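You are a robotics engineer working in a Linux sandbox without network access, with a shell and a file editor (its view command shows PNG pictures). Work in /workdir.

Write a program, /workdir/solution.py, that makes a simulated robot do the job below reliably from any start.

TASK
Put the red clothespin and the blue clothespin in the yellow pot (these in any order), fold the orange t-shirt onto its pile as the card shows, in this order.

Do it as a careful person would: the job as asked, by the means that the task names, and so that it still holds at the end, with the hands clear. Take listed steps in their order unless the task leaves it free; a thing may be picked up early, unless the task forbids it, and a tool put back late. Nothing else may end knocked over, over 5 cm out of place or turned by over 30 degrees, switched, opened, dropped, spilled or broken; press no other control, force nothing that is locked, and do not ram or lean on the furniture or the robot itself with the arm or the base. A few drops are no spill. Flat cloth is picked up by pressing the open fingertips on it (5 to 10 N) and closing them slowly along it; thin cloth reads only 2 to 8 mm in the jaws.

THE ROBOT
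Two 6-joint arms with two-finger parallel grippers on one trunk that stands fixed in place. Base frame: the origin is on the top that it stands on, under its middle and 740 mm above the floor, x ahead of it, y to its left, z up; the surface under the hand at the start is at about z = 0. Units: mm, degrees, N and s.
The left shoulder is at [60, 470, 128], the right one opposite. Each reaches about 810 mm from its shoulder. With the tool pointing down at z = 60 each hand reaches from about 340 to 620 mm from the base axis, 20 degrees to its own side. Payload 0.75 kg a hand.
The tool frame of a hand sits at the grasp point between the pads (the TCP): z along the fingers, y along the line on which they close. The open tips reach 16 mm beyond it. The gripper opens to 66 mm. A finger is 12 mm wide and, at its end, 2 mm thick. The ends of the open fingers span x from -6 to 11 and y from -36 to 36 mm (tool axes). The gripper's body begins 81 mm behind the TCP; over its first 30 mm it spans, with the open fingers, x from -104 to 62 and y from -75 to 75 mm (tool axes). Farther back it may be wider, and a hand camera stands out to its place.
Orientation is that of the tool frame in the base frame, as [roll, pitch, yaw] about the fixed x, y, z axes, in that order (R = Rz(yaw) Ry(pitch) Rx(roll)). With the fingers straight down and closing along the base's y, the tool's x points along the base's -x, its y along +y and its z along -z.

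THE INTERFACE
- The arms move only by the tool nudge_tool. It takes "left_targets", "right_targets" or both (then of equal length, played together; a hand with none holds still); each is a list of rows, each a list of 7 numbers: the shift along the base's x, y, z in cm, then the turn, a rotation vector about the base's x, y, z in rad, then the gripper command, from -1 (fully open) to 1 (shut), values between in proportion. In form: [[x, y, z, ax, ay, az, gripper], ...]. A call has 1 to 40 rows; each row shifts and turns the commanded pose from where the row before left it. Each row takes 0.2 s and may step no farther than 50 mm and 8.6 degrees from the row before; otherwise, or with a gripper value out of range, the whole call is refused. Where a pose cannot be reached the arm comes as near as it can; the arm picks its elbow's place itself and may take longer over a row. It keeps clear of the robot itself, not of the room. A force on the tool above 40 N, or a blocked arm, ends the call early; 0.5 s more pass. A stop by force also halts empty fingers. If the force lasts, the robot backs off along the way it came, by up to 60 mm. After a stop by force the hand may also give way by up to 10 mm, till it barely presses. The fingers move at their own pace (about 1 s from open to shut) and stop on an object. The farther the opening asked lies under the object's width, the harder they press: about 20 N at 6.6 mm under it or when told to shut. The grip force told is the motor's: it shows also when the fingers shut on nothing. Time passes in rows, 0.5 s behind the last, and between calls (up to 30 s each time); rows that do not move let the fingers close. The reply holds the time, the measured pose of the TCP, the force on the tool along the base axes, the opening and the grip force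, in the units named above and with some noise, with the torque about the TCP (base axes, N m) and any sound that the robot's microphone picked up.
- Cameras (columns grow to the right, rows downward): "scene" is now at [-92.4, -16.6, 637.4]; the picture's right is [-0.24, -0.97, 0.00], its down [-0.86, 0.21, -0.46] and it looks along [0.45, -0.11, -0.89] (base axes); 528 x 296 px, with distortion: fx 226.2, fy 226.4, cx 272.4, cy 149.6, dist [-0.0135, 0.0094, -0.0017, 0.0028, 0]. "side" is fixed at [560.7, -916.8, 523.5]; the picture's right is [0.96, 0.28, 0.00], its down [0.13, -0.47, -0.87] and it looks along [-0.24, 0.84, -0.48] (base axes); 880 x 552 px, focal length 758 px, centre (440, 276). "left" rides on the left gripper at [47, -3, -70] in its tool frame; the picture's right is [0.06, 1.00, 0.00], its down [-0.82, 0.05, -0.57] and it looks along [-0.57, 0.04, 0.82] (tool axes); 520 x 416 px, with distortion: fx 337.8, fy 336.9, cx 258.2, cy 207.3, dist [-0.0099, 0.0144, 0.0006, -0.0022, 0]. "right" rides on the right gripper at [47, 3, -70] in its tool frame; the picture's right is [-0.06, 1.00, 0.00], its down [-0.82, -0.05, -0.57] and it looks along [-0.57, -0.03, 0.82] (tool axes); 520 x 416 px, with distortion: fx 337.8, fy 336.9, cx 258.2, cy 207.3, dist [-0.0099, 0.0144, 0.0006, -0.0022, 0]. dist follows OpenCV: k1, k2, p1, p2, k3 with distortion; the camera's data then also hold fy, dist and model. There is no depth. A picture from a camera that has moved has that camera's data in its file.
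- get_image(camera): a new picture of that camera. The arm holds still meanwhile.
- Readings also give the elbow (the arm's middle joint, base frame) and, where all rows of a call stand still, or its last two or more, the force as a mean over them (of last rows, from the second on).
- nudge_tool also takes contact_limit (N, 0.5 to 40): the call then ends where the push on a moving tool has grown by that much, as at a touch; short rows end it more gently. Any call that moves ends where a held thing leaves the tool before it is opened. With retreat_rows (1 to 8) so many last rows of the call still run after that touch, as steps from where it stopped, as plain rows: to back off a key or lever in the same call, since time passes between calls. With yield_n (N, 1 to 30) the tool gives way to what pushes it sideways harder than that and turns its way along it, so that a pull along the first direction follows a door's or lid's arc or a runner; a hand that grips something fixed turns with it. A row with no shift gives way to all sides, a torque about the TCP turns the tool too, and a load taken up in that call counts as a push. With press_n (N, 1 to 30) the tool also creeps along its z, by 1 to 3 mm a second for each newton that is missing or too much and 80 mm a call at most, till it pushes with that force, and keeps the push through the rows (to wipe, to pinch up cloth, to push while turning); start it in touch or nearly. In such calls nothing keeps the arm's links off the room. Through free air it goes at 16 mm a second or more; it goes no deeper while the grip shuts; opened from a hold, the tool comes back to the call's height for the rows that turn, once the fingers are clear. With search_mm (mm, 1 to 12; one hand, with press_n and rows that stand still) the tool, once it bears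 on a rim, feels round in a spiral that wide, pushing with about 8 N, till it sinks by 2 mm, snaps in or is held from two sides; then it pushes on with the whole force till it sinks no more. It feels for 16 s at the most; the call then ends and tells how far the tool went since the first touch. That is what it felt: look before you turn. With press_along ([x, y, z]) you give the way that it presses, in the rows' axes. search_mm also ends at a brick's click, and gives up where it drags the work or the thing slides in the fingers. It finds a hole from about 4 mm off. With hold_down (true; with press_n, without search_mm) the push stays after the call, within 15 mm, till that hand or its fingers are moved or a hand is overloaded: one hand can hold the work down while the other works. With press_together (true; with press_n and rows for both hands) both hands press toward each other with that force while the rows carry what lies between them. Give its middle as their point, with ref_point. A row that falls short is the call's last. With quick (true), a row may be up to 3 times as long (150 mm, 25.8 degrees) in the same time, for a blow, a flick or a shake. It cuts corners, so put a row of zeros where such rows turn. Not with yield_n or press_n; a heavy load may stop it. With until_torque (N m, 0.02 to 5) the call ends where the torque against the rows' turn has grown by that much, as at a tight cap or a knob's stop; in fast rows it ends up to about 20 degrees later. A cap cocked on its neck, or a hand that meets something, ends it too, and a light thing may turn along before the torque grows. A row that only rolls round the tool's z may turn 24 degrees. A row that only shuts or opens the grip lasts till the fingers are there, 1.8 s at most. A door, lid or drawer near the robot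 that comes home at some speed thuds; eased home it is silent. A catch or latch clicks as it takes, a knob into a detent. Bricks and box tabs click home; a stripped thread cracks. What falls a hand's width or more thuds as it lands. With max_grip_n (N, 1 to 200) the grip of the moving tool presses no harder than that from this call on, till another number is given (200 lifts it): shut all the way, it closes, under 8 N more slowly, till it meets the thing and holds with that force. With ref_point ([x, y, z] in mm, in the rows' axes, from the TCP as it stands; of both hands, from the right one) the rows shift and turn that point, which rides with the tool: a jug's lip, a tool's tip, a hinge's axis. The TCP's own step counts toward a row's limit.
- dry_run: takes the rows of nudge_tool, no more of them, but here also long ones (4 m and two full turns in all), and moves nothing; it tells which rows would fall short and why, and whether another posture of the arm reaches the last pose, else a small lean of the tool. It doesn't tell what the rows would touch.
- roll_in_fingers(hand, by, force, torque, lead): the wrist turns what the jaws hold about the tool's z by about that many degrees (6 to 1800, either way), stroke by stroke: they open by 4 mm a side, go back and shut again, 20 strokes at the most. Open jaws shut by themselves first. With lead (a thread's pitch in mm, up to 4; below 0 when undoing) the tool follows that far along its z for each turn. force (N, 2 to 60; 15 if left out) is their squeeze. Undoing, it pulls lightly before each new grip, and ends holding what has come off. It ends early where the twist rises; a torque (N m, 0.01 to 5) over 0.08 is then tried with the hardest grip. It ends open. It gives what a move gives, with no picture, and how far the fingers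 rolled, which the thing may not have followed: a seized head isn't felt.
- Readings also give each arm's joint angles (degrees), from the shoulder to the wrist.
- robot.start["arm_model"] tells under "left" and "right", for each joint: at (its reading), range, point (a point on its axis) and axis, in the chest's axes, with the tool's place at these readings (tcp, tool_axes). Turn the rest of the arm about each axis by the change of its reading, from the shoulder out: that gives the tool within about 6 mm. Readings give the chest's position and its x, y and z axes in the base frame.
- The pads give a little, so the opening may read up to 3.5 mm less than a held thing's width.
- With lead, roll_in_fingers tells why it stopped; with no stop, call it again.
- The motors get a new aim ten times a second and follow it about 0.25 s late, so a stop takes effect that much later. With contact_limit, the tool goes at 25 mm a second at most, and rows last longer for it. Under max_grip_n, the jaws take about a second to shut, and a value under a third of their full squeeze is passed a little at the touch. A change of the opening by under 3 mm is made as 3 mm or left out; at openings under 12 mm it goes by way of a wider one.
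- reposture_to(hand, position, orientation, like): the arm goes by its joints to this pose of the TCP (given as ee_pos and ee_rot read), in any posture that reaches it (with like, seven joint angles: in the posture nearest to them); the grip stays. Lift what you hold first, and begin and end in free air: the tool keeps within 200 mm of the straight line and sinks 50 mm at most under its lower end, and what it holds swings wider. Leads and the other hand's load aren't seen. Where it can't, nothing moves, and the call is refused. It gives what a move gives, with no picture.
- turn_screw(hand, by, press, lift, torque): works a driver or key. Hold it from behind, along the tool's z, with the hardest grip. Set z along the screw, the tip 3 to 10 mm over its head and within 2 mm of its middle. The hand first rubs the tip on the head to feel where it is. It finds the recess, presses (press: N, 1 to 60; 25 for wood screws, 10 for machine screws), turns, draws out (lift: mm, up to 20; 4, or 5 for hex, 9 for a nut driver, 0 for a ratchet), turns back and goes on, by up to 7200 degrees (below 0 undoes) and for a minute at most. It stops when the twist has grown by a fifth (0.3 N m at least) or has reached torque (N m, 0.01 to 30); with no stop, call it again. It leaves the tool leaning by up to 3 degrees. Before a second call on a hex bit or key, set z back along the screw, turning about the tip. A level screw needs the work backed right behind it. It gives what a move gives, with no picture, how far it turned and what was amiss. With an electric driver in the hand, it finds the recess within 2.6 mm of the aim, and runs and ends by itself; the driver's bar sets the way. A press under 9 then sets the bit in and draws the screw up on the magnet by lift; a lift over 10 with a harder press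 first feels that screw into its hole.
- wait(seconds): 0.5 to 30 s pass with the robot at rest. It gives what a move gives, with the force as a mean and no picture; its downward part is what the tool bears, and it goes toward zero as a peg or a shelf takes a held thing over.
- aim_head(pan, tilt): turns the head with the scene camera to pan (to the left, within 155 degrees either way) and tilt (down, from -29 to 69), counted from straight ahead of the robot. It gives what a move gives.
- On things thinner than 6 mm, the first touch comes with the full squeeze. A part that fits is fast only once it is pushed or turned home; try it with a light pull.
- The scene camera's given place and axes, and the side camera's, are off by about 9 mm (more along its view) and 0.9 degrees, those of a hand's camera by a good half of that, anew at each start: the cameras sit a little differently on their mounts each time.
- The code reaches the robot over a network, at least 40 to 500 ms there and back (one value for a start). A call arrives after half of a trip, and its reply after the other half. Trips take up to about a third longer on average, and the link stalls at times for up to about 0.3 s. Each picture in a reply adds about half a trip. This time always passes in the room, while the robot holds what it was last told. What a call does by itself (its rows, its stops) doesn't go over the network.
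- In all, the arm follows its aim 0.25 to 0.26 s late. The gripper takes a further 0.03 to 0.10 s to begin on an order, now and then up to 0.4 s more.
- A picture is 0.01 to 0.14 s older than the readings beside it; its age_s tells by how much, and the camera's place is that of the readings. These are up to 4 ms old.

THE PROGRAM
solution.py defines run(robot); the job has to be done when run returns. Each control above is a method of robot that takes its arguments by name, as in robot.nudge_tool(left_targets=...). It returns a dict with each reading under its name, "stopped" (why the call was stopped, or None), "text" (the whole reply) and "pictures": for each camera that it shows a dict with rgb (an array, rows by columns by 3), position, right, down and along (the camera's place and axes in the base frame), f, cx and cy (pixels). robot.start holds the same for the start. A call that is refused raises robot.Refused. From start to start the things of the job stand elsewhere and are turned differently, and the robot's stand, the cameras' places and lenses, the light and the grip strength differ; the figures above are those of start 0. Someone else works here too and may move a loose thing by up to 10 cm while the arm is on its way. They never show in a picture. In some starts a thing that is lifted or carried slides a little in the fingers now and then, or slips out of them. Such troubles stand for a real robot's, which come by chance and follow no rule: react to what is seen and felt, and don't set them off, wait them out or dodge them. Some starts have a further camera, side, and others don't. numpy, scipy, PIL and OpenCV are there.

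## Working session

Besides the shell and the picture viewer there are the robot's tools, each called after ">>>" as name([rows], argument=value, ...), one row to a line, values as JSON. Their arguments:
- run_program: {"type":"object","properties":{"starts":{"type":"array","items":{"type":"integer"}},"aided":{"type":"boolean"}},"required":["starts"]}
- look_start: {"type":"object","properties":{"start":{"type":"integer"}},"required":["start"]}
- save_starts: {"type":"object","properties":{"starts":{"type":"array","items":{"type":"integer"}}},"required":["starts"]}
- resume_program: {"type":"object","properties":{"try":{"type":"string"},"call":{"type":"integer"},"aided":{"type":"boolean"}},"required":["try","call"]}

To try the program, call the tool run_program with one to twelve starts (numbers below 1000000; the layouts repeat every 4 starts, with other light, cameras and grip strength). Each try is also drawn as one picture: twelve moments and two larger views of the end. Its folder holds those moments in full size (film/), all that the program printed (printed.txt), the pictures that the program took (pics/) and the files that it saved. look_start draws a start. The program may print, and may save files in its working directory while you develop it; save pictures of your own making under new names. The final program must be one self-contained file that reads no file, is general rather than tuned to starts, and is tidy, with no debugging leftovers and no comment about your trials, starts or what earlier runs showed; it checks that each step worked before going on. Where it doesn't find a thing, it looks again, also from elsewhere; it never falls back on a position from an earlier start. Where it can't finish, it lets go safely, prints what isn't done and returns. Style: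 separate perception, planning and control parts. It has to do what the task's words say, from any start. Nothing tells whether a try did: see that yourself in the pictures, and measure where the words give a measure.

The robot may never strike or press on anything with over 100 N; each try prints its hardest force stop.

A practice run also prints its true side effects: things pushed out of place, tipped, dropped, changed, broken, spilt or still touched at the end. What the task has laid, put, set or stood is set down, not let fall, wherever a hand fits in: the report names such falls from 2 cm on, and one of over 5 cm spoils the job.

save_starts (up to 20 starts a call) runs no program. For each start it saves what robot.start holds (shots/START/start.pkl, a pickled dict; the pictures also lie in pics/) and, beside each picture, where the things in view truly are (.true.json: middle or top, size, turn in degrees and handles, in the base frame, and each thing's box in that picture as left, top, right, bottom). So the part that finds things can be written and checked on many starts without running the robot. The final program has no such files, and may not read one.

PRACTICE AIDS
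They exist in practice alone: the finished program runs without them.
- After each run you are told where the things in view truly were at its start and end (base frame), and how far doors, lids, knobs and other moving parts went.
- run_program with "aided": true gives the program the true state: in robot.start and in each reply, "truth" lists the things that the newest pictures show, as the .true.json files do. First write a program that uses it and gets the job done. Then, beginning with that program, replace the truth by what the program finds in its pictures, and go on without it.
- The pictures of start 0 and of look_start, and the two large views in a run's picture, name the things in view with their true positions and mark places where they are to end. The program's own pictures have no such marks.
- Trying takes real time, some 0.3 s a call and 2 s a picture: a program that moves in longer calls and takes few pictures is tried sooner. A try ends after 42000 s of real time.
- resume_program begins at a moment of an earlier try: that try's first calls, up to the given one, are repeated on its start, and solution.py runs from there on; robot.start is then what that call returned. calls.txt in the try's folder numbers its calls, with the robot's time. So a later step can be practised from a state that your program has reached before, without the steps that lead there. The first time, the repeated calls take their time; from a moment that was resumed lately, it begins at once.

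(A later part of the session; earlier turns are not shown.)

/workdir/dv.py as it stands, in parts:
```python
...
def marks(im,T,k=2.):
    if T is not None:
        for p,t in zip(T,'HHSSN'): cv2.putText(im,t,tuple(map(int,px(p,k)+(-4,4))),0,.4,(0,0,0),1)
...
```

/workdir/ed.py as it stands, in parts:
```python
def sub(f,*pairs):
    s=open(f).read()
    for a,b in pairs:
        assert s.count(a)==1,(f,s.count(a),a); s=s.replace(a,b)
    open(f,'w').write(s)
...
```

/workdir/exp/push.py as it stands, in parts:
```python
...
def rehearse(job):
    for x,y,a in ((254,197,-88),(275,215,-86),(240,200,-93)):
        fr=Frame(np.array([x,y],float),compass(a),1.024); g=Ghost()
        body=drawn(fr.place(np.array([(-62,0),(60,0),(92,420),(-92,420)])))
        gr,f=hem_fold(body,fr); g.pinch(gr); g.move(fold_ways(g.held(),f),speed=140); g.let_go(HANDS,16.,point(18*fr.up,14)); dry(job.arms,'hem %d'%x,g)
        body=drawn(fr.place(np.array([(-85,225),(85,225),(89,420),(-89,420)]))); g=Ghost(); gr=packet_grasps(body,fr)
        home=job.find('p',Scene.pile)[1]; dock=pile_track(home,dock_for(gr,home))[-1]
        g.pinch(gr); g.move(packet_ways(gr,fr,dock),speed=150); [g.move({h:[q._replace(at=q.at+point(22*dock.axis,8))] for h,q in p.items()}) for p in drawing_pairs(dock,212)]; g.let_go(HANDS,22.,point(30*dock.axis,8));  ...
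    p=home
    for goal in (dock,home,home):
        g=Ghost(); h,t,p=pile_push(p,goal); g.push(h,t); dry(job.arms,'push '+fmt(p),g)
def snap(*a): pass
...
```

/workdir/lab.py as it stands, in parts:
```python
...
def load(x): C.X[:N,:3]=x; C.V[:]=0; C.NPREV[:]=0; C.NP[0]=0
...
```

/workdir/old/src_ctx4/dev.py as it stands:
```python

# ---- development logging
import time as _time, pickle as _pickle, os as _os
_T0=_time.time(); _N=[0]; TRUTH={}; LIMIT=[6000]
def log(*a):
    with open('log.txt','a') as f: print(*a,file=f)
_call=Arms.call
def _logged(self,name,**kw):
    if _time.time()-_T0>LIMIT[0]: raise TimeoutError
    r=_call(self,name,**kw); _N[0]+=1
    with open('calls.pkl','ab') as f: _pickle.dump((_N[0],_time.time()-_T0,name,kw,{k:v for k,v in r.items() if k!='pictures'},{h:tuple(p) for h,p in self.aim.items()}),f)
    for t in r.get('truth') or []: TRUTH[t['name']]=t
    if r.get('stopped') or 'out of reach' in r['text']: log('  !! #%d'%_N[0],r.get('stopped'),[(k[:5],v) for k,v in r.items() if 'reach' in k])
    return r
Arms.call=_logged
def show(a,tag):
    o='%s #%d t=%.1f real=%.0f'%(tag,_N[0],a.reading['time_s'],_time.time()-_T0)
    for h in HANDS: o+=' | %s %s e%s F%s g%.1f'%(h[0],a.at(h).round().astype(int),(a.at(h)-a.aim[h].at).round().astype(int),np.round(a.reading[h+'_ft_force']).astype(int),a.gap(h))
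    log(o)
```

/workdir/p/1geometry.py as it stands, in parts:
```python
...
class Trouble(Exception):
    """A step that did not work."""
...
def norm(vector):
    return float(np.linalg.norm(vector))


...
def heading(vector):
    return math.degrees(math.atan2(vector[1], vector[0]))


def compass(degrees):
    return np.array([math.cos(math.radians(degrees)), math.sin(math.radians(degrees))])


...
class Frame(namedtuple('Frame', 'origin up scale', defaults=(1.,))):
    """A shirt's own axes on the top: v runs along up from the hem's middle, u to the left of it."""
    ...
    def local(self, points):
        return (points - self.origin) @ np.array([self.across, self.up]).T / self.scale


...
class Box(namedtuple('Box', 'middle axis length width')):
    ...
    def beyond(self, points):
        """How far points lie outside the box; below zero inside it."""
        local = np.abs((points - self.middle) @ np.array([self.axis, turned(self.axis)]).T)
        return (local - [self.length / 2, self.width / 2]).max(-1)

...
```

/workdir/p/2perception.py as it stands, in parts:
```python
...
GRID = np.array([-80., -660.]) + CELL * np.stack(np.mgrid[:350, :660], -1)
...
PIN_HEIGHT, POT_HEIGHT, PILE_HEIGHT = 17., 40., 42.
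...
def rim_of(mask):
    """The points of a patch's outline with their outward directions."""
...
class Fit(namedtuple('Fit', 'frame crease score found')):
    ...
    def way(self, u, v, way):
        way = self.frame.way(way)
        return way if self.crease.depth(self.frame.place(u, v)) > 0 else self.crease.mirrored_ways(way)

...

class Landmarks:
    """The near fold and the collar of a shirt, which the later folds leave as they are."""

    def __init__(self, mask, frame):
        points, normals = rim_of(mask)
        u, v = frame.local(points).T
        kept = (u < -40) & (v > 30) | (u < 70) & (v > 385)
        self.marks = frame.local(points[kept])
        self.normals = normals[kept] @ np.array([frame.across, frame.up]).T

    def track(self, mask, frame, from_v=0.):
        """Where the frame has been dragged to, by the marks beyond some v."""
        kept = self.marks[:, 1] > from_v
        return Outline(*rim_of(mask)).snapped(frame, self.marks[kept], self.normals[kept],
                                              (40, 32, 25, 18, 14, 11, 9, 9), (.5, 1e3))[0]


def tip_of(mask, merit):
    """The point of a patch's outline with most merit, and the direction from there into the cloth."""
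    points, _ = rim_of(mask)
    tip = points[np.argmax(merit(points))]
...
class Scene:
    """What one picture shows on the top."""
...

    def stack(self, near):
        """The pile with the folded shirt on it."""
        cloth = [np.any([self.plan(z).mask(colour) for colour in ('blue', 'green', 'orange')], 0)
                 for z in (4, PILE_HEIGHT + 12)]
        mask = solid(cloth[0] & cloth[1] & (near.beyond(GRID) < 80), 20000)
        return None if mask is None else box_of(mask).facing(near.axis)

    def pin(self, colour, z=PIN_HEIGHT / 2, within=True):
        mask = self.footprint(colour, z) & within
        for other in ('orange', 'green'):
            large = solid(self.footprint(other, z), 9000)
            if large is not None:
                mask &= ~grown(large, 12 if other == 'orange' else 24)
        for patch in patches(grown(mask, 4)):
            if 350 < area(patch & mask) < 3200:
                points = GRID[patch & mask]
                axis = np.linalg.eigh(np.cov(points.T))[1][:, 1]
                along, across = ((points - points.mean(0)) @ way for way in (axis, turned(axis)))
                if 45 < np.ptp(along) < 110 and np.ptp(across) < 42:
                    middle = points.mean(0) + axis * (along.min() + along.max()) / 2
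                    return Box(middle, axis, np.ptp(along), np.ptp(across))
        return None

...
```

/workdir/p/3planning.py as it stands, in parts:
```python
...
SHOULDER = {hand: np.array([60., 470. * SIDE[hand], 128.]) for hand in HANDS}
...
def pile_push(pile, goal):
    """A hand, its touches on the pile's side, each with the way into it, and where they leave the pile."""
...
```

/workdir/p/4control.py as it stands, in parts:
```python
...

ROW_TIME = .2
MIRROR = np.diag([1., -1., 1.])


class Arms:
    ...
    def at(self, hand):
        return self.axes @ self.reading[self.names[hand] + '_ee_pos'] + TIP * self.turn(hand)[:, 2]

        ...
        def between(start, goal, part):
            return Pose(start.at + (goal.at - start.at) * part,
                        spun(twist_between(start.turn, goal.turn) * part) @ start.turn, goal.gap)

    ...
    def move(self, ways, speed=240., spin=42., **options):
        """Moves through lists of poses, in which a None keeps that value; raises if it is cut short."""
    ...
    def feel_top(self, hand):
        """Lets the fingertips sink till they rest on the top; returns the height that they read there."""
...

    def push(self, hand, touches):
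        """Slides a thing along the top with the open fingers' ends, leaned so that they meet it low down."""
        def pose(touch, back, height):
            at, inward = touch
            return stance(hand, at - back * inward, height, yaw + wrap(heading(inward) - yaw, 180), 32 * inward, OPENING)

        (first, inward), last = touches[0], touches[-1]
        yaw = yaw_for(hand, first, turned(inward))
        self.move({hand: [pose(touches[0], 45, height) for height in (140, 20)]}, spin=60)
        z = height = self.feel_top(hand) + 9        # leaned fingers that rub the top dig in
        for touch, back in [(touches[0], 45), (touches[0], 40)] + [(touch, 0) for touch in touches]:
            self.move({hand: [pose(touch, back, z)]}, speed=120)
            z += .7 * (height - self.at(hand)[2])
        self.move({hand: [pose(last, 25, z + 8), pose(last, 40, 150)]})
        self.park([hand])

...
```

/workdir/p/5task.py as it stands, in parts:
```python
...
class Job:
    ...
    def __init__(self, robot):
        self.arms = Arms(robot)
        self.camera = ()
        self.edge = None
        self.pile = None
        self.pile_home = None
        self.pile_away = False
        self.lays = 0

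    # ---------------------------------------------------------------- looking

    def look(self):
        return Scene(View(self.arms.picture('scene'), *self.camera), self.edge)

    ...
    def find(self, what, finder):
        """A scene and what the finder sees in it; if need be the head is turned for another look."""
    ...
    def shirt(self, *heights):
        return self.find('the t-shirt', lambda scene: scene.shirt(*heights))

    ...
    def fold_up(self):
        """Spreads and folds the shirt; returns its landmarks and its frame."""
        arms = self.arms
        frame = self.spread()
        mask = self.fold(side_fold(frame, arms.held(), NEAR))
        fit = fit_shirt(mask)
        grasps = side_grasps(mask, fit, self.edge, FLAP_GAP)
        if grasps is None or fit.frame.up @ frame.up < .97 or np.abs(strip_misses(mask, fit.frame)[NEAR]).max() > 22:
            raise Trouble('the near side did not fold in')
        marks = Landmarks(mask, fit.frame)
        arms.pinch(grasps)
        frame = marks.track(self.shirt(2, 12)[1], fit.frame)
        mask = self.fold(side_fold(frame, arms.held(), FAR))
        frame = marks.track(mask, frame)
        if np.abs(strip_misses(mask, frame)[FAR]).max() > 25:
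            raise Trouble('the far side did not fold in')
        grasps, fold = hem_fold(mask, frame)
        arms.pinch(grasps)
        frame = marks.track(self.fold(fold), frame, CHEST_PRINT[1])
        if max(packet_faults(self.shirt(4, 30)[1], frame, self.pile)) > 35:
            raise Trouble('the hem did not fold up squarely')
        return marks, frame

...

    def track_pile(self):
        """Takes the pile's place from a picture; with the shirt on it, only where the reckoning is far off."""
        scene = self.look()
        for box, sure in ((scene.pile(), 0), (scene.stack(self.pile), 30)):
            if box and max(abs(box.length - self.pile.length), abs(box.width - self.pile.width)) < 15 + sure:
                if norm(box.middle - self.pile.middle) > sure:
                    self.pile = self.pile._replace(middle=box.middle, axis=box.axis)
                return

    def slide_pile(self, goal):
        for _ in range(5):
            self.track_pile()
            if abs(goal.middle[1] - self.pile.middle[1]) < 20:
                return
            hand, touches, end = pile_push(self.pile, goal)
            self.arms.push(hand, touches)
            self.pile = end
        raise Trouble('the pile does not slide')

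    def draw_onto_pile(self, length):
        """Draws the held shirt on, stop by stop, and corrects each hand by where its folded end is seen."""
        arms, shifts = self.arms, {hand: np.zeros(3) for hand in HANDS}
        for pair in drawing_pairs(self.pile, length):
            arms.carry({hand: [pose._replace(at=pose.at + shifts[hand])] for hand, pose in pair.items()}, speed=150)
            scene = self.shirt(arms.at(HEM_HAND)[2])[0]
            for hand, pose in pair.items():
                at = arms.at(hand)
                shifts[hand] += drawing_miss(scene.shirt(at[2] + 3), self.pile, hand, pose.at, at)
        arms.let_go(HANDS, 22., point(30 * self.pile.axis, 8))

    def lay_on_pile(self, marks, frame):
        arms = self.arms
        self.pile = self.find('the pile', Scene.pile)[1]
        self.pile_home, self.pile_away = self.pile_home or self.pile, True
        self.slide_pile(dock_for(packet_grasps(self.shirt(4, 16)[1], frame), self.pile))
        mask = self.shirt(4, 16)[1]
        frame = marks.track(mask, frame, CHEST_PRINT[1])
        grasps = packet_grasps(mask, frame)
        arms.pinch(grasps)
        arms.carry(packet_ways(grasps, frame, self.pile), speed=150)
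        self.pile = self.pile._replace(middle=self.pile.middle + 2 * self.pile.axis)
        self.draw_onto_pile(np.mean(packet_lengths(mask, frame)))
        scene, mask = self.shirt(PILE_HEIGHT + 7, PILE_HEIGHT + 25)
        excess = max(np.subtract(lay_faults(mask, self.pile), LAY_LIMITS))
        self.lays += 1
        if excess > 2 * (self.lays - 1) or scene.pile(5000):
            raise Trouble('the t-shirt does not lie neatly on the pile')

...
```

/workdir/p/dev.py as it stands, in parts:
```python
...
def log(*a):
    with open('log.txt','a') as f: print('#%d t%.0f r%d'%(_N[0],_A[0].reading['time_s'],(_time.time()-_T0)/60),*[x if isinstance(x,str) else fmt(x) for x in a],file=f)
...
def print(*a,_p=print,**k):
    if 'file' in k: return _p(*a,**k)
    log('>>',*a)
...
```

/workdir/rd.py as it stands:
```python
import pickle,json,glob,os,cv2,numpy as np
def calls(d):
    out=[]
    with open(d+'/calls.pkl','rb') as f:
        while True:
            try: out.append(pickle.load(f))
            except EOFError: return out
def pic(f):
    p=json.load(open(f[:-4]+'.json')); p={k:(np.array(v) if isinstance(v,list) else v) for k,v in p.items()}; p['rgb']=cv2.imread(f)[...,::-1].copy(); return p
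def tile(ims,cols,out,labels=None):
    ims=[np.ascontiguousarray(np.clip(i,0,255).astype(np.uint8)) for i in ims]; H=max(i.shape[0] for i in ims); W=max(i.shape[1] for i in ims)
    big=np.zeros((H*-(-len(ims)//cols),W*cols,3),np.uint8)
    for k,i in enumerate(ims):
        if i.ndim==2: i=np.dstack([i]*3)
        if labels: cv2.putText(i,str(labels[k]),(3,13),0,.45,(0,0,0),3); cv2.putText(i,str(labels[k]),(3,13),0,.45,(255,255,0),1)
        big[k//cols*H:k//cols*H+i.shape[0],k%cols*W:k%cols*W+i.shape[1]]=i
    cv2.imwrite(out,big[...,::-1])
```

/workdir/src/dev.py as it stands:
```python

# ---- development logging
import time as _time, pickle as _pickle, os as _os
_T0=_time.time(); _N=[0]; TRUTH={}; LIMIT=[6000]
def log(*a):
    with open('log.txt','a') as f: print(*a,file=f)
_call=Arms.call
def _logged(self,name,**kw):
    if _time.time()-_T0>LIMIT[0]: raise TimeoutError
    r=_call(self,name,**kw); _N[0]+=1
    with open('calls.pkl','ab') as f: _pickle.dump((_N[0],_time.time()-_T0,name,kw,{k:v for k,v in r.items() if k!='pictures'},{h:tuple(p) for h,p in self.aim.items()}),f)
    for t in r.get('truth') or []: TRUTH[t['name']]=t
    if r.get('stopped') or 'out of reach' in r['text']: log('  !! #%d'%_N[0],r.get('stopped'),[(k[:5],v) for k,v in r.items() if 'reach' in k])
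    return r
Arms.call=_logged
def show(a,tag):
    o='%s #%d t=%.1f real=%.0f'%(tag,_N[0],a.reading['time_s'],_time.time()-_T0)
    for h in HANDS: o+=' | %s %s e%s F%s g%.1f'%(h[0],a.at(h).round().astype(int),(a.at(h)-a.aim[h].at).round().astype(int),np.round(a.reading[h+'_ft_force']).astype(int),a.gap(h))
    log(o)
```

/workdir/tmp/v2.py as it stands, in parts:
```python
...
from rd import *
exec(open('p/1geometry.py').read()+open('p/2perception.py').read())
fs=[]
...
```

```bash
cd /workdir && cat > tmp/q6.py <<'EOF'
from dv import *
np.set_printoptions(suppress=True)
run=sys.argv[1]
for st in sys.argv[2:]:
    d=f'runs/{run}_start{st}'; C=calls(d); L=open(d+'/log.txt').read().split('\n')
    ns=[int(l.split()[0][1:]) for l in L if ' pile box' in l]
    print('==',st)
    for a,b in list(zip(ns,ns[1:]))[:int(os.environ.get('N',1))]:
      if b-a>int(os.environ.get('M',99)): continue
      for c,nx in zip(C,C[1:]):
        if a<c[0]<b and c[2]=='nudge_tool':
            r=c[4]; kw=c[3]; h='right' if 'right_targets' in kw else 'left'
            R=Rotation.from_euler('xyz',r[h+'_ee_rot'],degrees=True).as_matrix(); at=np.array(r[h+'_ee_pos'])+16*R[:,2]
            if at[2]<60: print(c[0],h[0],len(kw[h+'_targets']),'P' if 'press_n' in kw else ' ',at.round(1),'e',(at-nx[5][h][0]).round().astype(int),'F',r[h+'_ft_force'],'S' if r['stopped'] else '')
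EOF
N=6 M=8 ./py tmp/q6.py 024 44 45 47 46 50| cut -c1-100; N=4 ./py tmp/q6.py 026 56 59 | cut -c1-100
```

```text
== 44
167 l 14   [303.  540.1  27.2] e [-3  0  3] F [2.0, 0.9, 2.6] 
168 l 1   [306.7 542.2   8.2] e [-2  2  2] F [0.3, 1.1, 2.2] 
169 l 17   [286.6 223.    1.9] e [-5  4 -5] F [-5.5, 4.3, 1.5] 
188 r 12   [274.8  -5.4  20.8] e [-1 -3 -3] F [0.5, 1.4, 2.7] 
189 r 1   [276.   -3.8   8.4] e [ 0 -5 -4] F [0.0, -0.3, 3.2] 
190 r 8   [290.7 154.2   5.7] e [ 4 -5 -7] F [-6.0, -12.5, 4.5] 
194 l 11   [283.8 116.   21.5] e [-1  2 -3] F [1.1, -2.0, 2.2] 
195 l 1   [283.6 115.6   5.7] e [-2  3 -6] F [-1.2, 5.4, 2.4] 
196 l 11   [289.  313.4   6.6] e [-6 -1 -8] F [3.8, -6.6, -2.0] 
== 45
207 l 13   [365.8 550.8  24.2] e [ 2 -1  0] F [2.1, 0.9, 2.5] 
208 l 1   [363.4 551.3   8.5] e [ 2 -1  0] F [1.8, 0.0, 2.9] 
209 l 18   [273.  224.6   6.8] e [-2  4 -2] F [-3.7, 4.1, 2.5] 
228 r 12   [235.9   1.4  20. ] e [-1  0 -4] F [-0.3, 1.7, 2.7] 
229 r 1   [236.2   2.8   8.2] e [-2  1 -5] F [-0.3, 1.2, 3.6] 
230 r 9   [258.3 157.3   3.5] e [  3  -4 -10] F [-3.9, -10.7, 4.1] 
234 l 10   [246.  119.7  22.8] e [ 0  3 -1] F [1.6, -1.5, 2.5] 
235 l 1   [246.5 117.7   8.9] e [ 0  3 -1] F [0.5, -1.9, 2.5] 
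236 l 12   [288.6 334.2   4. ] e [-3  0 -6] F [3.5, -6.7, -2.9] 
== 47
184 l 15   [332.8 601.   23.7] e [-1 -1  0] F [0.8, 0.2, 3.0] 
185 l 1   [333.7 602.2   7.8] e [-1 -1 -1] F [0.7, 1.5, 2.7] 
186 l 20   [325.5 229.2   5.5] e [-4  5 -5] F [-5.3, 3.0, 2.4] 
205 r 13   [296.    6.5  19.7] e [ 0 -1 -4] F [1.4, 1.3, 3.3] 
206 r 1   [296.6   6.9   9.3] e [ 1 -1 -4] F [1.4, 1.6, 2.8] 
207 r 9   [325.8 158.7   2.6] e [  2  -6 -10] F [-7.0, -15.4, 2.8] 
211 l 11   [317.1 121.1  18.1] e [-3  1 -6] F [1.2, -1.2, 3.3] 
212 l 1   [317.4 120.2   8. ] e [-6  2 -7] F [-2.1, 6.3, 6.1] 
213 l 14   [335.8 372.3   6.9] e [-4 -1 -9] F [5.4, -6.0, -1.8] 
217 l 15   [340.  630.2  20.9] e [-5 -2 -3] F [2.0, -0.1, 2.7] 
218 l 1   [341.6 630.5   8.1] e [-8 -4 -4] F [-5.8, -3.7, 7.5] 
219 l 5   [338.1 568.7   7.4] e [-4 11 -6] F [3.0, 10.1, 3.7] 
== 46
224 l 14   [385.6 554.2  21.7] e [-2 -1 -2] F [1.6, 0.6, 3.2] 
225 l 1   [386.7 555.    7.7] e [-2 -1 -4] F [1.4, -0.9, 2.1] 
226 l 17   [332.7 240.1   5.8] e [-6  4 -7] F [-6.0, 3.6, 1.3] 
== 50
207 l 14   [385.9 552.9  22.3] e [-1 -1 -2] F [1.6, 0.1, 2.9] 
208 l 1   [386.7 554.3   8.1] e [-1 -2 -3] F [1.5, -0.4, 3.6] 
209 l 18   [330.4 222.6   4.7] e [-5  4 -7] F [-5.6, 4.0, 2.4] 
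230 r 12   [282.7   1.4  17.1] e [ 1 -2 -7] F [0.8, 0.4, 3.4] 
231 r 1   [282.2   3.3  10.3] e [ 2 -2 -6] F [0.7, -2.9, 6.7] 
232 r 9   [295.1  34.2  10.7] e [0 0 0] F [4.0, 9.4, 0.0] S
233 r 1   [295.1  34.   10.7] e [0 0 0] F [4.1, 9.2, -0.6] 
236 r 12   [284.    0.6  33.7] e [ 3 -3 10] F [0.6, 1.1, 2.3] 
237 r 1   [281.1   3.8  11.2] e [ 3 -3 12] F [1.3, 2.6, 4.4] 
238 r 9   [287.4  17.1  11.3] e [0 0 0] F [4.3, 8.6, -0.5] S
239 r 1   [287.4  16.9  11.3] e [0 0 0] F [2.2, 4.9, -0.8] 
== 56
26 l 14   [300.9 537.7  25.8] e [-1 -1  6] F [1.5, 0.9, 3.4] 
27 l 6 P [301.1 537.9   9.1] e [0 0 0] F [1.6, 0.2, 3.5] 
28 l 6 P [301.3 538.3   3.3] e [0 0 0] F [0.9, 1.4, 10.6] 
29 l 6 P [301.2 538.3   3.3] e [0 0 0] F [1.5, 1.7, 10.7] 
30 l 1   [297.5 534.8   6. ] e [-4 -4 -6] F [-0.9, -1.4, -3.6] 
31 l 1   [298.1 534.6  10.1] e [-3  1 -7] F [3.4, 4.1, -4.4] 
32 l 2   [298.7 494.8  13.3] e [-2  1 -5] F [5.0, 4.8, -2.8] 
33 l 2   [299.9 463.7  14. ] e [-1  3 -3] F [5.5, 4.6, -0.2] 
34 l 2   [300.2 430.4  14.1] e [ 0  4 -2] F [4.7, 4.8, 2.7] 
35 l 2   [301.4 397.3  14.2] e [ 2  4 -1] F [3.9, 5.4, 3.6] 
36 l 2   [301.6 364.4  14. ] e [3 5 0] F [4.6, 6.7, 10.3] 
37 l 2   [296.2 328.3  11.3] e [ 0  3 -1] F [-1.0, 2.8, 3.5] 
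38 l 2   [288.3 295.8   8.2] e [-6  4 -5] F [-5.4, 3.2, 1.3] 
39 l 2   [285.5 262.6  10.3] e [-5  5 -6] F [-5.5, 3.4, 2.0] 
40 l 2   [282.5 230.1  11.3] e [-5  6 -6] F [-5.6, 5.2, 2.3] 
45 r 12   [271.5  -5.5  21. ] e [ 1 -4  1] F [1.2, 1.0, 3.0] 
46 r 6 P [272.   -4.9   6. ] e [0 0 0] F [-0.2, -4.5, 12.5] 
47 r 6 P [271.8  -4.9   6. ] e [0 0 0] F [-1.9, -6.5, 9.7] 
48 r 1   [270.8  -5.5   5.6] e [ 0 -4 -9] F [-1.7, -4.1, -0.5] 
49 r 1   [268.   -1.9   9.2] e [ -3  -5 -12] F [-2.6, -5.5, -1.0] 
50 r 2   [270.8  38.2  15.4] e [ -3  -5 -10] F [-4.1, -9.6, 2.2] 
51 r 2   [276.9  71.8  17.5] e [ 0 -5 -8] F [-3.7, -10.9, 2.3] 
52 r 2   [282.6 107.   18.8] e [ 2 -4 -5] F [-4.5, -12.3, 5.3] 
53 r 2   [287.8 141.2  19. ] e [ 5 -3 -2] F [-4.8, -14.4, 6.1] 
57 l 11   [288.1 102.7  16.5] e [ 2  0 -4] F [1.3, -1.8, 2.5] 
58 l 6 P [288.1 102.6   3.9] e [0 0 0] F [0.5, -3.6, 12.3] 
59 l 6 P [288.1 102.6   3.9] e [0 0 0] F [1.4, -3.4, 9.2] 
60 l 1   [286.5 103.6   4.3] e [ 0  1 -9] F [0.3, 0.1, 0.4] 
61 l 1   [284.4 107.9   4.4] e [ -3   1 -14] F [4.7, -13.0, -3.2] 
62 l 2   [287.1 146.   11.1] e [ -5  -1 -14] F [4.9, -11.0, -1.3] 
63 l 2   [292.6 178.5  15.5] e [ -5  -2 -10] F [4.4, -10.1, -1.6] 
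64 l 2   [297.9 208.7  17.4] e [-5 -5 -7] F [3.4, -10.2, 3.2] 
65 l 2   [301.9 238.9  18.1] e [-5 -8 -3] F [3.0, -10.1, 5.8] 
66 l 2   [306.  268.   18.7] e [ -4 -12   1] F [1.7, -11.6, 12.0] 
67 l 2   [309.3 295.8  19.2] e [ -3 -17   6] F [1.9, -12.9, 18.8] 
== 59
26 l 15   [336.  603.4  25.2] e [-2 -1  5] F [0.8, 1.0, 3.3] 
27 l 6 P [336.9 603.6   7.2] e [0 0 0] F [0.6, -0.1, 5.6] 
28 l 6 P [336.9 603.5   6.9] e [0 0 0] F [-1.1, 0.7, 9.8] 
29 l 1   [334.6 600.5   9.8] e [-3 -4 -6] F [-4.0, -3.8, -1.2] 
30 l 1   [335.8 599.8  11.2] e [-2  1 -9] F [3.2, 5.4, -3.6] 
31 l 2   [339.4 559.9  14. ] e [ -1   1 -10] F [4.4, 4.6, -2.2] 
32 l 2   [343.7 528.1  16.8] e [-2  2 -8] F [5.8, 4.4, -2.2] 
33 l 2   [347.1 496.2  17.6] e [-2  3 -7] F [5.3, 4.2, -0.7] 
34 l 2   [349.6 464.   17.5] e [-2  5 -5] F [5.0, 5.1, 0.6] 
35 l 2   [351.7 431.9  16.6] e [-1  6 -5] F [5.8, 5.8, 4.0] 
36 l 2   [351.1 396.9  16.7] e [-1  5 -5] F [5.8, 3.5, 2.0] 
37 l 2   [350.  362.7  16.7] e [ 0  4 -4] F [2.0, 2.7, 3.1] 
38 l 2   [345.  331.5  16.7] e [-2  7 -4] F [-4.2, 3.1, 3.6] 
39 l 2   [341.2 297.   17.6] e [-2  7 -2] F [-6.2, 4.3, 4.6] 
40 l 2   [337.6 264.6  16.5] e [ 0  8 -2] F [-3.9, 5.9, 8.2] 
41 l 2   [332.2 229.9  15.1] e [ 2  8 -3] F [-4.7, 6.6, 9.3] 
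46 r 13   [288.4   2.2  24.2] e [ 1 -4  4] F [1.2, 1.5, 3.3] 
47 r 6 P [288.1   2.6   4.7] e [0 0 0] F [0.4, 1.7, 4.1] 
48 r 6 P [288.5   3.2   3.8] e [0 0 0] F [0.4, -1.8, 7.3] 
49 r 1   [288.5   2.2   3.6] e [ 1 -4 -9] F [0.1, -1.8, -0.4] 
50 r 1   [285.6   4.2   6.2] e [ -3  -7 -13] F [-2.0, -6.8, -0.8] 
51 r 2   [292.7  43.9  15.1] e [-3 -7 -9] F [-3.8, -8.6, 1.1] 
52 r 2   [304.2  77.5  17.3] e [ 1 -6 -5] F [-4.3, -10.9, 3.9] 
53 r 2   [311.8 110.5  18.5] e [ 2 -5 -1] F [-4.7, -13.0, 5.2] 
54 r 2   [320.7 143.9  18.7] e [ 5 -4  4] F [-5.7, -14.3, 6.9] 
58 l 11   [316.2 115.5  14.9] e [-1  3 -5] F [1.4, 0.0, 2.4] 
59 l 6 P [316.4 115.    7.7] e [0 0 0] F [3.6, -6.5, 13.1] 
60 l 6 P [316.3 115.    7.7] e [0 0 0] F [2.2, -5.8, 9.0] 
61 l 1   [315.8 116.7   8.9] e [-1  5 -8] F [-2.3, 4.8, 0.0] 
62 l 1   [314.9 119.2   7.7] e [ -3   2 -14] F [5.0, -11.5, -2.8] 
63 l 2   [322.1 156.5  16.2] e [ -2   0 -12] F [3.6, -9.8, -1.9] 
64 l 2   [326.7 184.8  19. ] e [ -4  -3 -10] F [4.4, -9.3, 1.0] 
65 l 2   [332.6 214.7  20.2] e [-5 -4 -7] F [2.8, -9.4, 1.6] 
66 l 2   [336.9 244.9  21. ] e [-6 -5 -4] F [4.3, -8.9, 2.9] 
67 l 2   [341.5 271.5  21.4] e [ -5 -10   0] F [1.9, -9.1, 8.3] 
68 l 2   [348.  300.4  21.5] e [ -2 -12   3] F [2.4, -9.4, 10.7] 
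69 l 2   [351.8 326.5  21.7] e [ -1 -18   7] F [1.8, -12.4, 17.7] 
70 l 2   [354.5 352.   21.7] e [  0 -24  10] F [2.8, -15.5, 25.9] 
```

```bash
cd /workdir && N=4 ./py tmp/q6.py 026 50 | grep ' r ' | head -8; N=6 M=8 ./py tmp/q6.py 024 54 46 | cut -c1-100; ls runs/026_start58/pics | tail -8; ls runs/024_start50/pics | tail; cat mont.py | head -20
```

```text
46 r 12   [283.5  -0.7  22.9] e [ 0 -2  3] F [0.9, 0.5, 3.9] 
47 r 6 P [283.9   0.5  11.1] e [0 0 0] F [-0.6, -4.4, 11.5] 
48 r 6 P [284.1   0.5  11.1] e [0 0 0] F [-1.2, -5.0, 9.5] 
49 r 1   [282.8  -1.8  10.7] e [ 0 -4 -9] F [-1.7, -4.2, 1.9] 
50 r 1   [282.5   0.3  14.3] e [ -2  -6 -12] F [-2.0, -5.5, 0.5] 
51 r 2   [290.8  39.6  20.2] e [ -3  -6 -10] F [-4.0, -8.7, 1.1] 
52 r 2   [300.4  71.2  22.2] e [-1 -6 -8] F [-3.5, -10.5, 2.9] 
53 r 2   [308.7 104.7  23.4] e [ 0 -4 -6] F [-4.9, -11.5, 6.4] 
== 54
207 l 14   [385.1 551.3  27.6] e [-1  0  4] F [1.1, -0.1, 2.7] 
208 l 1   [387.7 552.7   6.5] e [0 1 1] F [1.8, -0.1, 3.3] 
209 l 19   [332.3 228.5   2.3] e [-4  6 -6] F [-5.0, 3.0, 0.9] 
228 r 13   [272.9  10.8  20.8] e [-1 -1 -3] F [0.5, 0.7, 3.0] 
229 r 1   [272.9  11.8  10.2] e [-2 -2 -2] F [-0.7, -3.2, 10.0] 
230 r 9   [277.1  21.8  10.1] e [0 0 0] F [3.2, 8.6, 0.9] S
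231 r 1   [277.1  21.7  10.2] e [0 0 0] F [2.8, 7.2, 0.1] 
234 r 13   [275.1   9.9  32.7] e [ 1 -2  9] F [0.1, -0.7, 2.5] 
235 r 1   [276.1  11.8  10.9] e [ 3 -3 11] F [-0.7, -3.4, 8.9] 
236 r 9   [277.9  19.4  11. ] e [0 0 0] F [2.4, 7.6, 1.0] S
237 r 1   [278.   19.3  11. ] e [0 0 0] F [3.0, 6.8, -1.0] 
240 r 13   [276.1  10.9  33.1] e [ 2 -1  9] F [-0.3, 0.6, 2.7] 
241 r 1   [274.6  12.   11. ] e [ 3 -2 11] F [0.3, -3.0, 10.8] 
242 r 9   [280.9  28.6  11.1] e [0 0 0] F [4.2, 7.7, 0.8] S
243 r 1   [280.9  28.6  11.1] e [0 0 0] F [2.7, 8.6, -0.4] 
246 r 13   [275.2  13.9  31.9] e [1 2 8] F [0.3, 0.2, 3.2] 
247 r 1   [273.3  11.1  10.8] e [ 1  0 10] F [0.4, -1.6, 9.9] 
248 r 9   [277.4  21.5  11.3] e [0 0 0] F [4.1, 6.7, 1.1] S
== 46
224 l 14   [385.6 554.2  21.7] e [-2 -1 -2] F [1.6, 0.6, 3.2] 
225 l 1   [386.7 555.    7.7] e [-2 -1 -4] F [1.4, -0.9, 2.1] 
226 l 17   [332.7 240.1   5.8] e [-6  4 -7] F [-6.0, 3.6, 1.3] 
050_scene.json
050_scene.png
051_scene.json
051_scene.png
067_scene.json
067_scene.png
084_scene.json
084_scene.png
258_scene.json
258_scene.png
264_scene.json
264_scene.png
268_scene.json
268_scene.png
280_left.json
280_left.png
282_scene.json
282_scene.png
import sys,glob,cv2,numpy as np,os
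# mont.py out cols width files...
out,cols,w=sys.argv[1],int(sys.argv[2]),int(sys.argv[3])
ims=[]
for f in sys.argv[4:]:
    im=cv2.imread(f); h=int(im.shape[0]*w/im.shape[1]); im=cv2.resize(im,(w,h),interpolation=cv2.INTER_AREA if w<im.shape[1] else cv2.INTER_CUBIC)
    p=f.split('/'); lab=(p[1][:3]+p[1][9:]+' ' if p[0]=='runs' else '')+os.path.basename(f)[:-4]
    cv2.putText(im,lab,(3,13),0,0.45,(0,0,0),3);cv2.putText(im,lab,(3,13),0,0.45,(0,255,255),1); ims.append(im)
rows=[]
for i in range(0,len(ims),cols):
    r=ims[i:i+cols]; H=max(x.shape[0] for x in r)
    r=[np.vstack([x,np.zeros((H-x.shape[0],w,3),np.uint8)]) for x in r]+[np.zeros((H,w,3),np.uint8)]*(cols-len(r))
    rows.append(np.hstack(r))
cv2.imwrite(out,np.vstack(rows))
```

```bash
cd /workdir && ./py mont.py tmp/a.png 2 800 runs/026_start58/pics/050_scene.png runs/026_start57/pics/$(ls runs/026_start57/pics | grep scene.png | tail -3 | head -1); ls runs/026_start58/film runs/026_start58/pics | grep -v json | head -40 | tr '\n' ' '
```

```text
runs/026_start58/film: 00_0s.png 01_4s.png 02_12s.png 03_18s.png 04_27s.png 05_34s.png 06_49s.png 07_59s.png 08_70s.png 09_77s.png 10_95s.png 11_95s.png  runs/026_start58/pics: 000_left.png 000_right.png 000_scene.png 000_side.png 003_scene.png 004_scene.png 006_scene.png 009_scene.png 012_scene.png 015_scene.png 018_scene.png 019_scene.png 020_scene.png 027_scene.png 050_scene.png 051_scene.png 067_scene.png 084_scene.png 
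```

View /workdir/tmp/a.png

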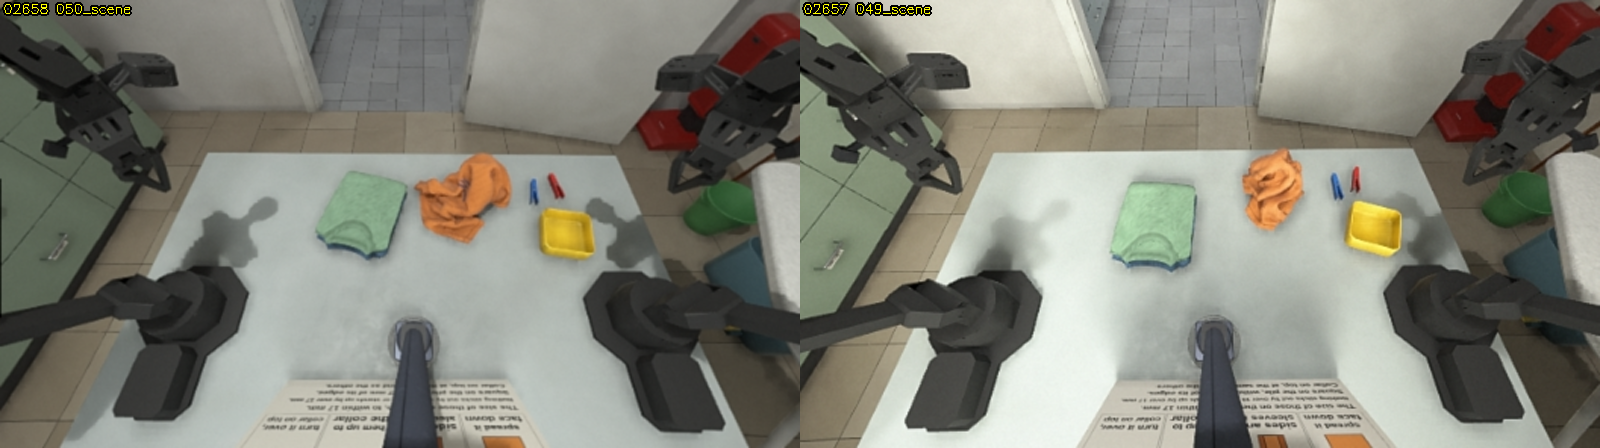

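```bash
cd /workdir && python3 - <<'EOF'
from ed import *
sub('p/4control.py',("""        z = height = self.feel_top(hand) + 9        # leaned fingers that rub the top dig in
        for touch, back in [(touches[0], 45), (touches[0], 40)] + [(touch, 0) for touch in touches]:
            self.move({hand: [pose(touch, back, z)]}, speed=120)
            z += .7 * (height - self.at(hand)[2])
""","""        z = self.feel_top(hand) + clearance + SAG * norm(first - SHOULDER[hand][:2])
        self.move({hand: [pose(touches[0], 45, z + 8), pose(touches[0], 25, z)] + [pose(touch, 0, z) for touch in touches]},
                  speed=105)
"""),("def push(self, hand, touches):","def push(self, hand, touches, clearance):"),
("ROW_TIME = .2\n","ROW_TIME = .2\nSAG = .02       # by how much a hand hangs below its command, for each millimetre of reach\n"))
sub('p/2perception.py',('''class Landmarks:
    """The near fold and the collar of a shirt, which the later folds leave as they are."""

    def __init__(self, mask, frame):
        points, normals = rim_of(mask)
        u, v = frame.local(points).T
        kept = (u < -40) & (v > 30) | (u < 70) & (v > 385)
''','''def lasting_part(u, v):
    """The near fold and the collar of a shirt, which the later folds leave as they are."""
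    return (u < -40) & (v > 30) | (u < 70) & (v > 385)


class Landmarks:
    """A patch's outline, or a part of it, in a frame's own axes; by it the frame is found again."""

    def __init__(self, mask, frame, part=None):
        points, normals = rim_of(mask)
        kept = part(*frame.local(points).T) if part else slice(None)
'''),('''    def track(self, mask, frame, from_v=0.):''','''    def track(self, mask, frame, from_v=-np.inf):'''),
('''                                              (40, 32, 25, 18, 14, 11, 9, 9), (.5, 1e3))[0]
''','''                                              (40, 32, 25, 18, 14, 11, 9, 9), (.5, 1e3))[0]

    def follow(self, mask, up):
        """Where the frame has gone with the whole patch, however far, if it points about along up."""
        return self.track(mask, Frame(rim_of(mask)[0].mean(0) - Frame(0, up).way(self.marks.mean(0)), up))
'''))
between('p/2perception.py','    def stack(self, near):','    def pin(self','''    def shirt_on_pile(self):
        return self.shirt(PILE_HEIGHT + 7, PILE_HEIGHT + 25)

''')
between('p/5task.py','    def track_pile(self):','    def draw_onto_pile','''    def track_pile(self):
        """Takes the pile's place from a picture; while the shirt covers it, from how that has moved."""
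        scene, pile = self.look(), self.pile
        box, mask = scene.pile(), scene.shirt_on_pile()
        if box and max(abs(box.length - pile.length), abs(box.width - pile.width)) < 15:
            self.pile = pile._replace(middle=box.middle, axis=box.axis)
        elif mask is not None and self.load:
            frame = self.load.follow(mask, pile.axis)
            self.pile = pile._replace(middle=frame.origin, axis=frame.up)
        elif mask is not None and pile.beyond(GRID[mask].mean(0)) < 0:
            self.load = Landmarks(mask, Frame(pile.middle, pile.axis))

    def slide_pile(self, goal):
        for _ in range(5):
            self.track_pile()
            if abs(goal.middle[1] - self.pile.middle[1]) < 20:
                return
            hand, touches, end = pile_push(self.pile, goal)
            try:
                self.arms.push(hand, touches, self.clearance)
            except Trouble:
                self.clearance = min(self.clearance + 2, 9)     # leaned fingers that rub the top dig in
                raise
            self.pile = end
        raise Trouble('the pile does not slide')

''')
sub('p/5task.py',("        self.pile_away = False\n        self.lays = 0\n","        self.pile_away = False\n        self.load = None        # the outline of the shirt while it lies on the pile\n        self.clearance = 4.     # of the fingertips over the top when they push the pile\n        self.lays = 0\n"),
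("marks = Landmarks(mask, fit.frame)","marks = Landmarks(mask, fit.frame, lasting_part)"),
("        self.pile_home, self.pile_away = self.pile_home or self.pile, True\n","        self.pile_home, self.pile_away, self.load = self.pile_home or self.pile, True, None\n"),
("scene, mask = self.shirt(PILE_HEIGHT + 7, PILE_HEIGHT + 25)","scene, mask = self.find('the t-shirt', Scene.shirt_on_pile)"))
sub('p/dev.py',("g.push(h,t);","g.push(h,t,4.);"))
EOF
./mkp.sh p/dev.py exp/push.py; sed -n 1,40p dv.py; grep -n "push\|stack" tmp/l3.py
```

```text
import sys,re; sys.path.insert(0,'/workdir')
from rd import *
exec(''.join(open(f'/workdir/p/{n}.py').read() for n in ('1geometry','2perception','3planning')))
def camera_of(d):
    if os.path.exists(d+'/cam.pkl'): return pickle.load(open(d+'/cam.pkl','rb'))
    C={c[0]:c for c in calls(d)}; n1=int([l for l in open(d+'/log.txt') if ' camera ' in l][0].split()[0][1:])
    sc=[(n,s) for n,s in picmap(d).items() if n<=n1]; tips=[];px=[]
    for n,s in sc[1:]:
        r=[c for k,c in sorted(C.items()) if k<=n and 'left_ee_pos' in c[4]][-1][4]; v=View(pic(s))
        for h in HANDS:
            R=Rotation.from_euler('xyz',r[h+'_ee_rot'],degrees=True).as_matrix(); at=np.array(r[h+'_ee_pos'])+16*R[:,2]
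            if r[h+'_finger_gap']<25 and at[2]<130:
                p=find_fingertips(v,at,R)
                if p is not None: tips.append(at); px.append(p)
    cam=fit_camera(pic(sc[0][1]),np.array(tips),np.array(px)); pickle.dump(cam,open(d+'/cam.pkl','wb')); return cam
_M={}
def picmap(d):
    if d not in _M:
        g=[c[0] for c in calls(d) if c[2]=='get_image']; f=[s for s in sorted(glob.glob(d+'/pics/*.png'),key=lambda s:int(os.path.basename(s).split('_')[0])) if not os.path.basename(s).startswith('000')]
        _M[d]=dict(zip(g,f[len(f)-len(g):]))
    return _M[d]
def scene(d,n,edge=None): return Scene(View(pic(picmap(d)[n]),*camera_of(d)),edge)
X0,X1,Y0,Y1=540,-10,310,-310
def top(s,z=4,k=2.):
    G=np.stack(np.mgrid[X0:X1:-k,Y0:Y1:-k],-1).astype(float); im=s.view.sample(s.view.rgb,np.insert(G,2,z,-1))
    return np.ascontiguousarray(np.clip(im/s.white*215,0,255).astype(np.uint8))
def px(p,k=2.): return np.round((np.array([X0,Y0])-np.asarray(p)[...,:2])/k)[...,::-1].astype('i4')
def fitlines(d):
    for l in open(d+'/log.txt'):
        w=l.split()
        if w[3]=='fit':
            m=re.search(r'T(\S+)',l); yield int(w[0][1:]),(np.array(eval(m[1])) if m else None),l
def marks(im,T,k=2.):
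    if T is not None:
        for p,t in zip(T,'HHSSN'): cv2.putText(im,t,tuple(map(int,px(p,k)+(-4,4))),0,.4,(0,0,0),1)
def choose(m,F,s):
    g=side_grasps(m,F,s.edge)
    if g: return 'side',g
    if area(m)<HEAP_AREA: return 'heap',{}
    g=corner_grasp(m,F,s.edge)Traceback (most recent call last):
  File "<stdin>", line 72, in <module>
  File "/workdir/ed.py", line 4, in sub
    assert s.count(a)==1,(f,s.count(a),a); s=s.replace(a,b)
           ^^^^^^^^^^^^^
AssertionError: ('p/dev.py', 0, 'g.push(h,t);')
```

```bash
cd /workdir; grep -n "g.push" p/dev.py exp/*.py | cut -c1-200; grep -n "clearance\|self.load\|shirt_on_pile\|lasting_part\|def follow" p/*.py | cut -c1-150; cat mkp.sh
```

```text
exp/dry.py:32:        g=Ghost(); h,t,p=pile_push(p,goal); g.push(h,t); dry(job.arms,'push '+fmt(p),g)
exp/push.py:32:        g=Ghost(); h,t,p=pile_push(p,goal); g.push(h,t); dry(job.arms,'push '+fmt(p),g)
p/2perception.py:259:def lasting_part(u, v):
p/2perception.py:279:    def follow(self, mask, up):
p/2perception.py:361:    def shirt_on_pile(self):
p/4control.py:200:    def push(self, hand, touches, clearance):
p/4control.py:209:        z = self.feel_top(hand) + clearance + SAG * norm(first - SHOULDER[hand][:2])
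p/5task.py:17:        self.load = None        # the outline of the shirt while it lies on the pile
p/5task.py:18:        self.clearance = 4.     # of the fingertips over the top when they push the pile
p/5task.py:248:        marks = Landmarks(mask, fit.frame, lasting_part)
p/5task.py:267:        box, mask = scene.pile(), scene.shirt_on_pile()
p/5task.py:270:        elif mask is not None and self.load:
p/5task.py:271:            frame = self.load.follow(mask, pile.axis)
p/5task.py:274:            self.load = Landmarks(mask, Frame(pile.middle, pile.axis))
p/5task.py:283:                self.arms.push(hand, touches, self.clearance)
p/5task.py:285:                self.clearance = min(self.clearance + 2, 9)     # leaned fingers that rub the top dig in
p/5task.py:304:        self.pile_home, self.pile_away, self.load = self.pile_home or self.pile, True, None
p/5task.py:313:        scene, mask = self.find('the t-shirt', Scene.shirt_on_pile)
#!/bin/bash
# mkp.sh [extra files]: builds solution.py from p/
cd /workdir; cat p/[1-5]*.py "$@" > ${OUT:-solution.py}
```

```bash
cd /workdir && cat > tmp/q7.py <<'EOF'
from dv import *
np.set_printoptions(suppress=True)
run=sys.argv[1]
for st in sys.argv[2:]:
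    d=f'runs/{run}_start{st}'; L=[l for l in open(d+'/log.txt') if ' pile box' in l][2:]
    print('==',st); load=None
    for l in L:
        n=int(l.split()[0][1:]); b=re.search(r'box\((\S+) (\S+) ',l); T=np.array(eval(re.findall(r'\[[^\]]*\]',l)[1]))
        mid=np.array(eval(b[1]),float); ax=compass(float(b[2])); s=scene(d,n); m=s.shirt_on_pile()
        if m is None: print(n,'no shirt'); continue
        if load is None: load=Landmarks(m,Frame(mid,ax)); f=Frame(mid,ax)
        else: f=load.follow(m,ax)
        print(n,'est',f.origin.round(),round(heading(f.up)),'true',T,'err',(f.origin-T[:2]).round(),round(heading(f.up)-T[2]))
EOF
./py tmp/q7.py 024 44 45 47 48 49 51 52 53 55
```

```text
== 44
187 est [285. 133.] -3 true [281 132  -4] err [4. 1.] 1
193 est [295. 257.] -5 true [291 255  -6] err [4. 2.] 1
199 est [303. 417.] -2 true [298 413  -3] err [5. 4.] 1
== 45
227 est [255. 136.] -7 true [246 134  -8] err [9. 2.] 1
233 est [282. 259.] -15 true [272 256 -17] err [10.  3.] 2
239 est [339. 429.] -24 true [327 424 -24] err [12.  5.] 0
== 47
204 est [318. 142.] -9 true [308 138 -10] err [10.  4.] 1
210 est [335. 270.] -6 true [323 263  -7] err [12.  7.] 1
216 est [335. 483.] 2 true [322 469   2] err [13. 14.] 0
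222 est [334. 483.] 2 true [322 469   2] err [12. 14.] 0
== 48
191 est [286. 130.] -3 true [279 131  -5] err [ 7. -1.] 2
197 est [296. 268.] -5 true [291 272  -8] err [ 5. -4.] 3
203 est [299. 408.] -2 true [296 415  -6] err [ 3. -7.] 4
== 49
246 est [257. 137.] -6 true [249 136  -7] err [8. 1.] 1
252 est [277. 257.] -15 true [269 256 -16] err [8. 1.] 1
258 est [330. 426.] -22 true [320 423 -24] err [10.  3.] 2
== 51
213 est [318. 160.] -10 true [311 154 -11] err [7. 6.] 1
219 est [336. 270.] -6 true [328 263  -8] err [8. 7.] 2
225 est [341. 481.] 5 true [328 469   3] err [13. 12.] 2
== 52
168 est [283. 149.] -5 true [275 146  -7] err [8. 3.] 2
174 est [300. 279.] -5 true [291 274  -7] err [9. 5.] 2
180 est [304. 421.] 0 true [295 413  -3] err [9. 8.] 3
== 53
186 est [257. 133.] -5 true [246 133  -7] err [11.  0.] 2
192 est [283. 271.] -14 true [273 273 -17] err [10. -2.] 3
198 est [331. 420.] -20 true [321 422 -24] err [10. -2.] 4
== 55
249 est [314. 148.] -10 true [310 142 -11] err [4. 6.] 1
255 est [336. 282.] -6 true [330 275  -8] err [6. 7.] 2
261 est [339. 476.] 4 true [332 466   2] err [ 7. 10.] 2
```

```bash
cd /workdir && sed -i 's/g.push(h,t);/g.push(h,t,4.);/' exp/dry.py exp/push.py && ./mkp.sh && ./py tmp/l3.py 0 2 2>&1 | tail -5; ./mkp.sh p/dev.py exp/push.py
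```

```text
    scene, mask = self.find('the t-shirt', Scene.shirt_on_pile)
                  ~~~~~~~~~^^^^^^^^^^^^^^^^^^^^^^^^^^^^^^^^^^^^
  File "/workdir/solution.py", line 1250, in find
    raise Trouble(f'{what} is not in sight')
sol.Trouble: the t-shirt is not in sight
```

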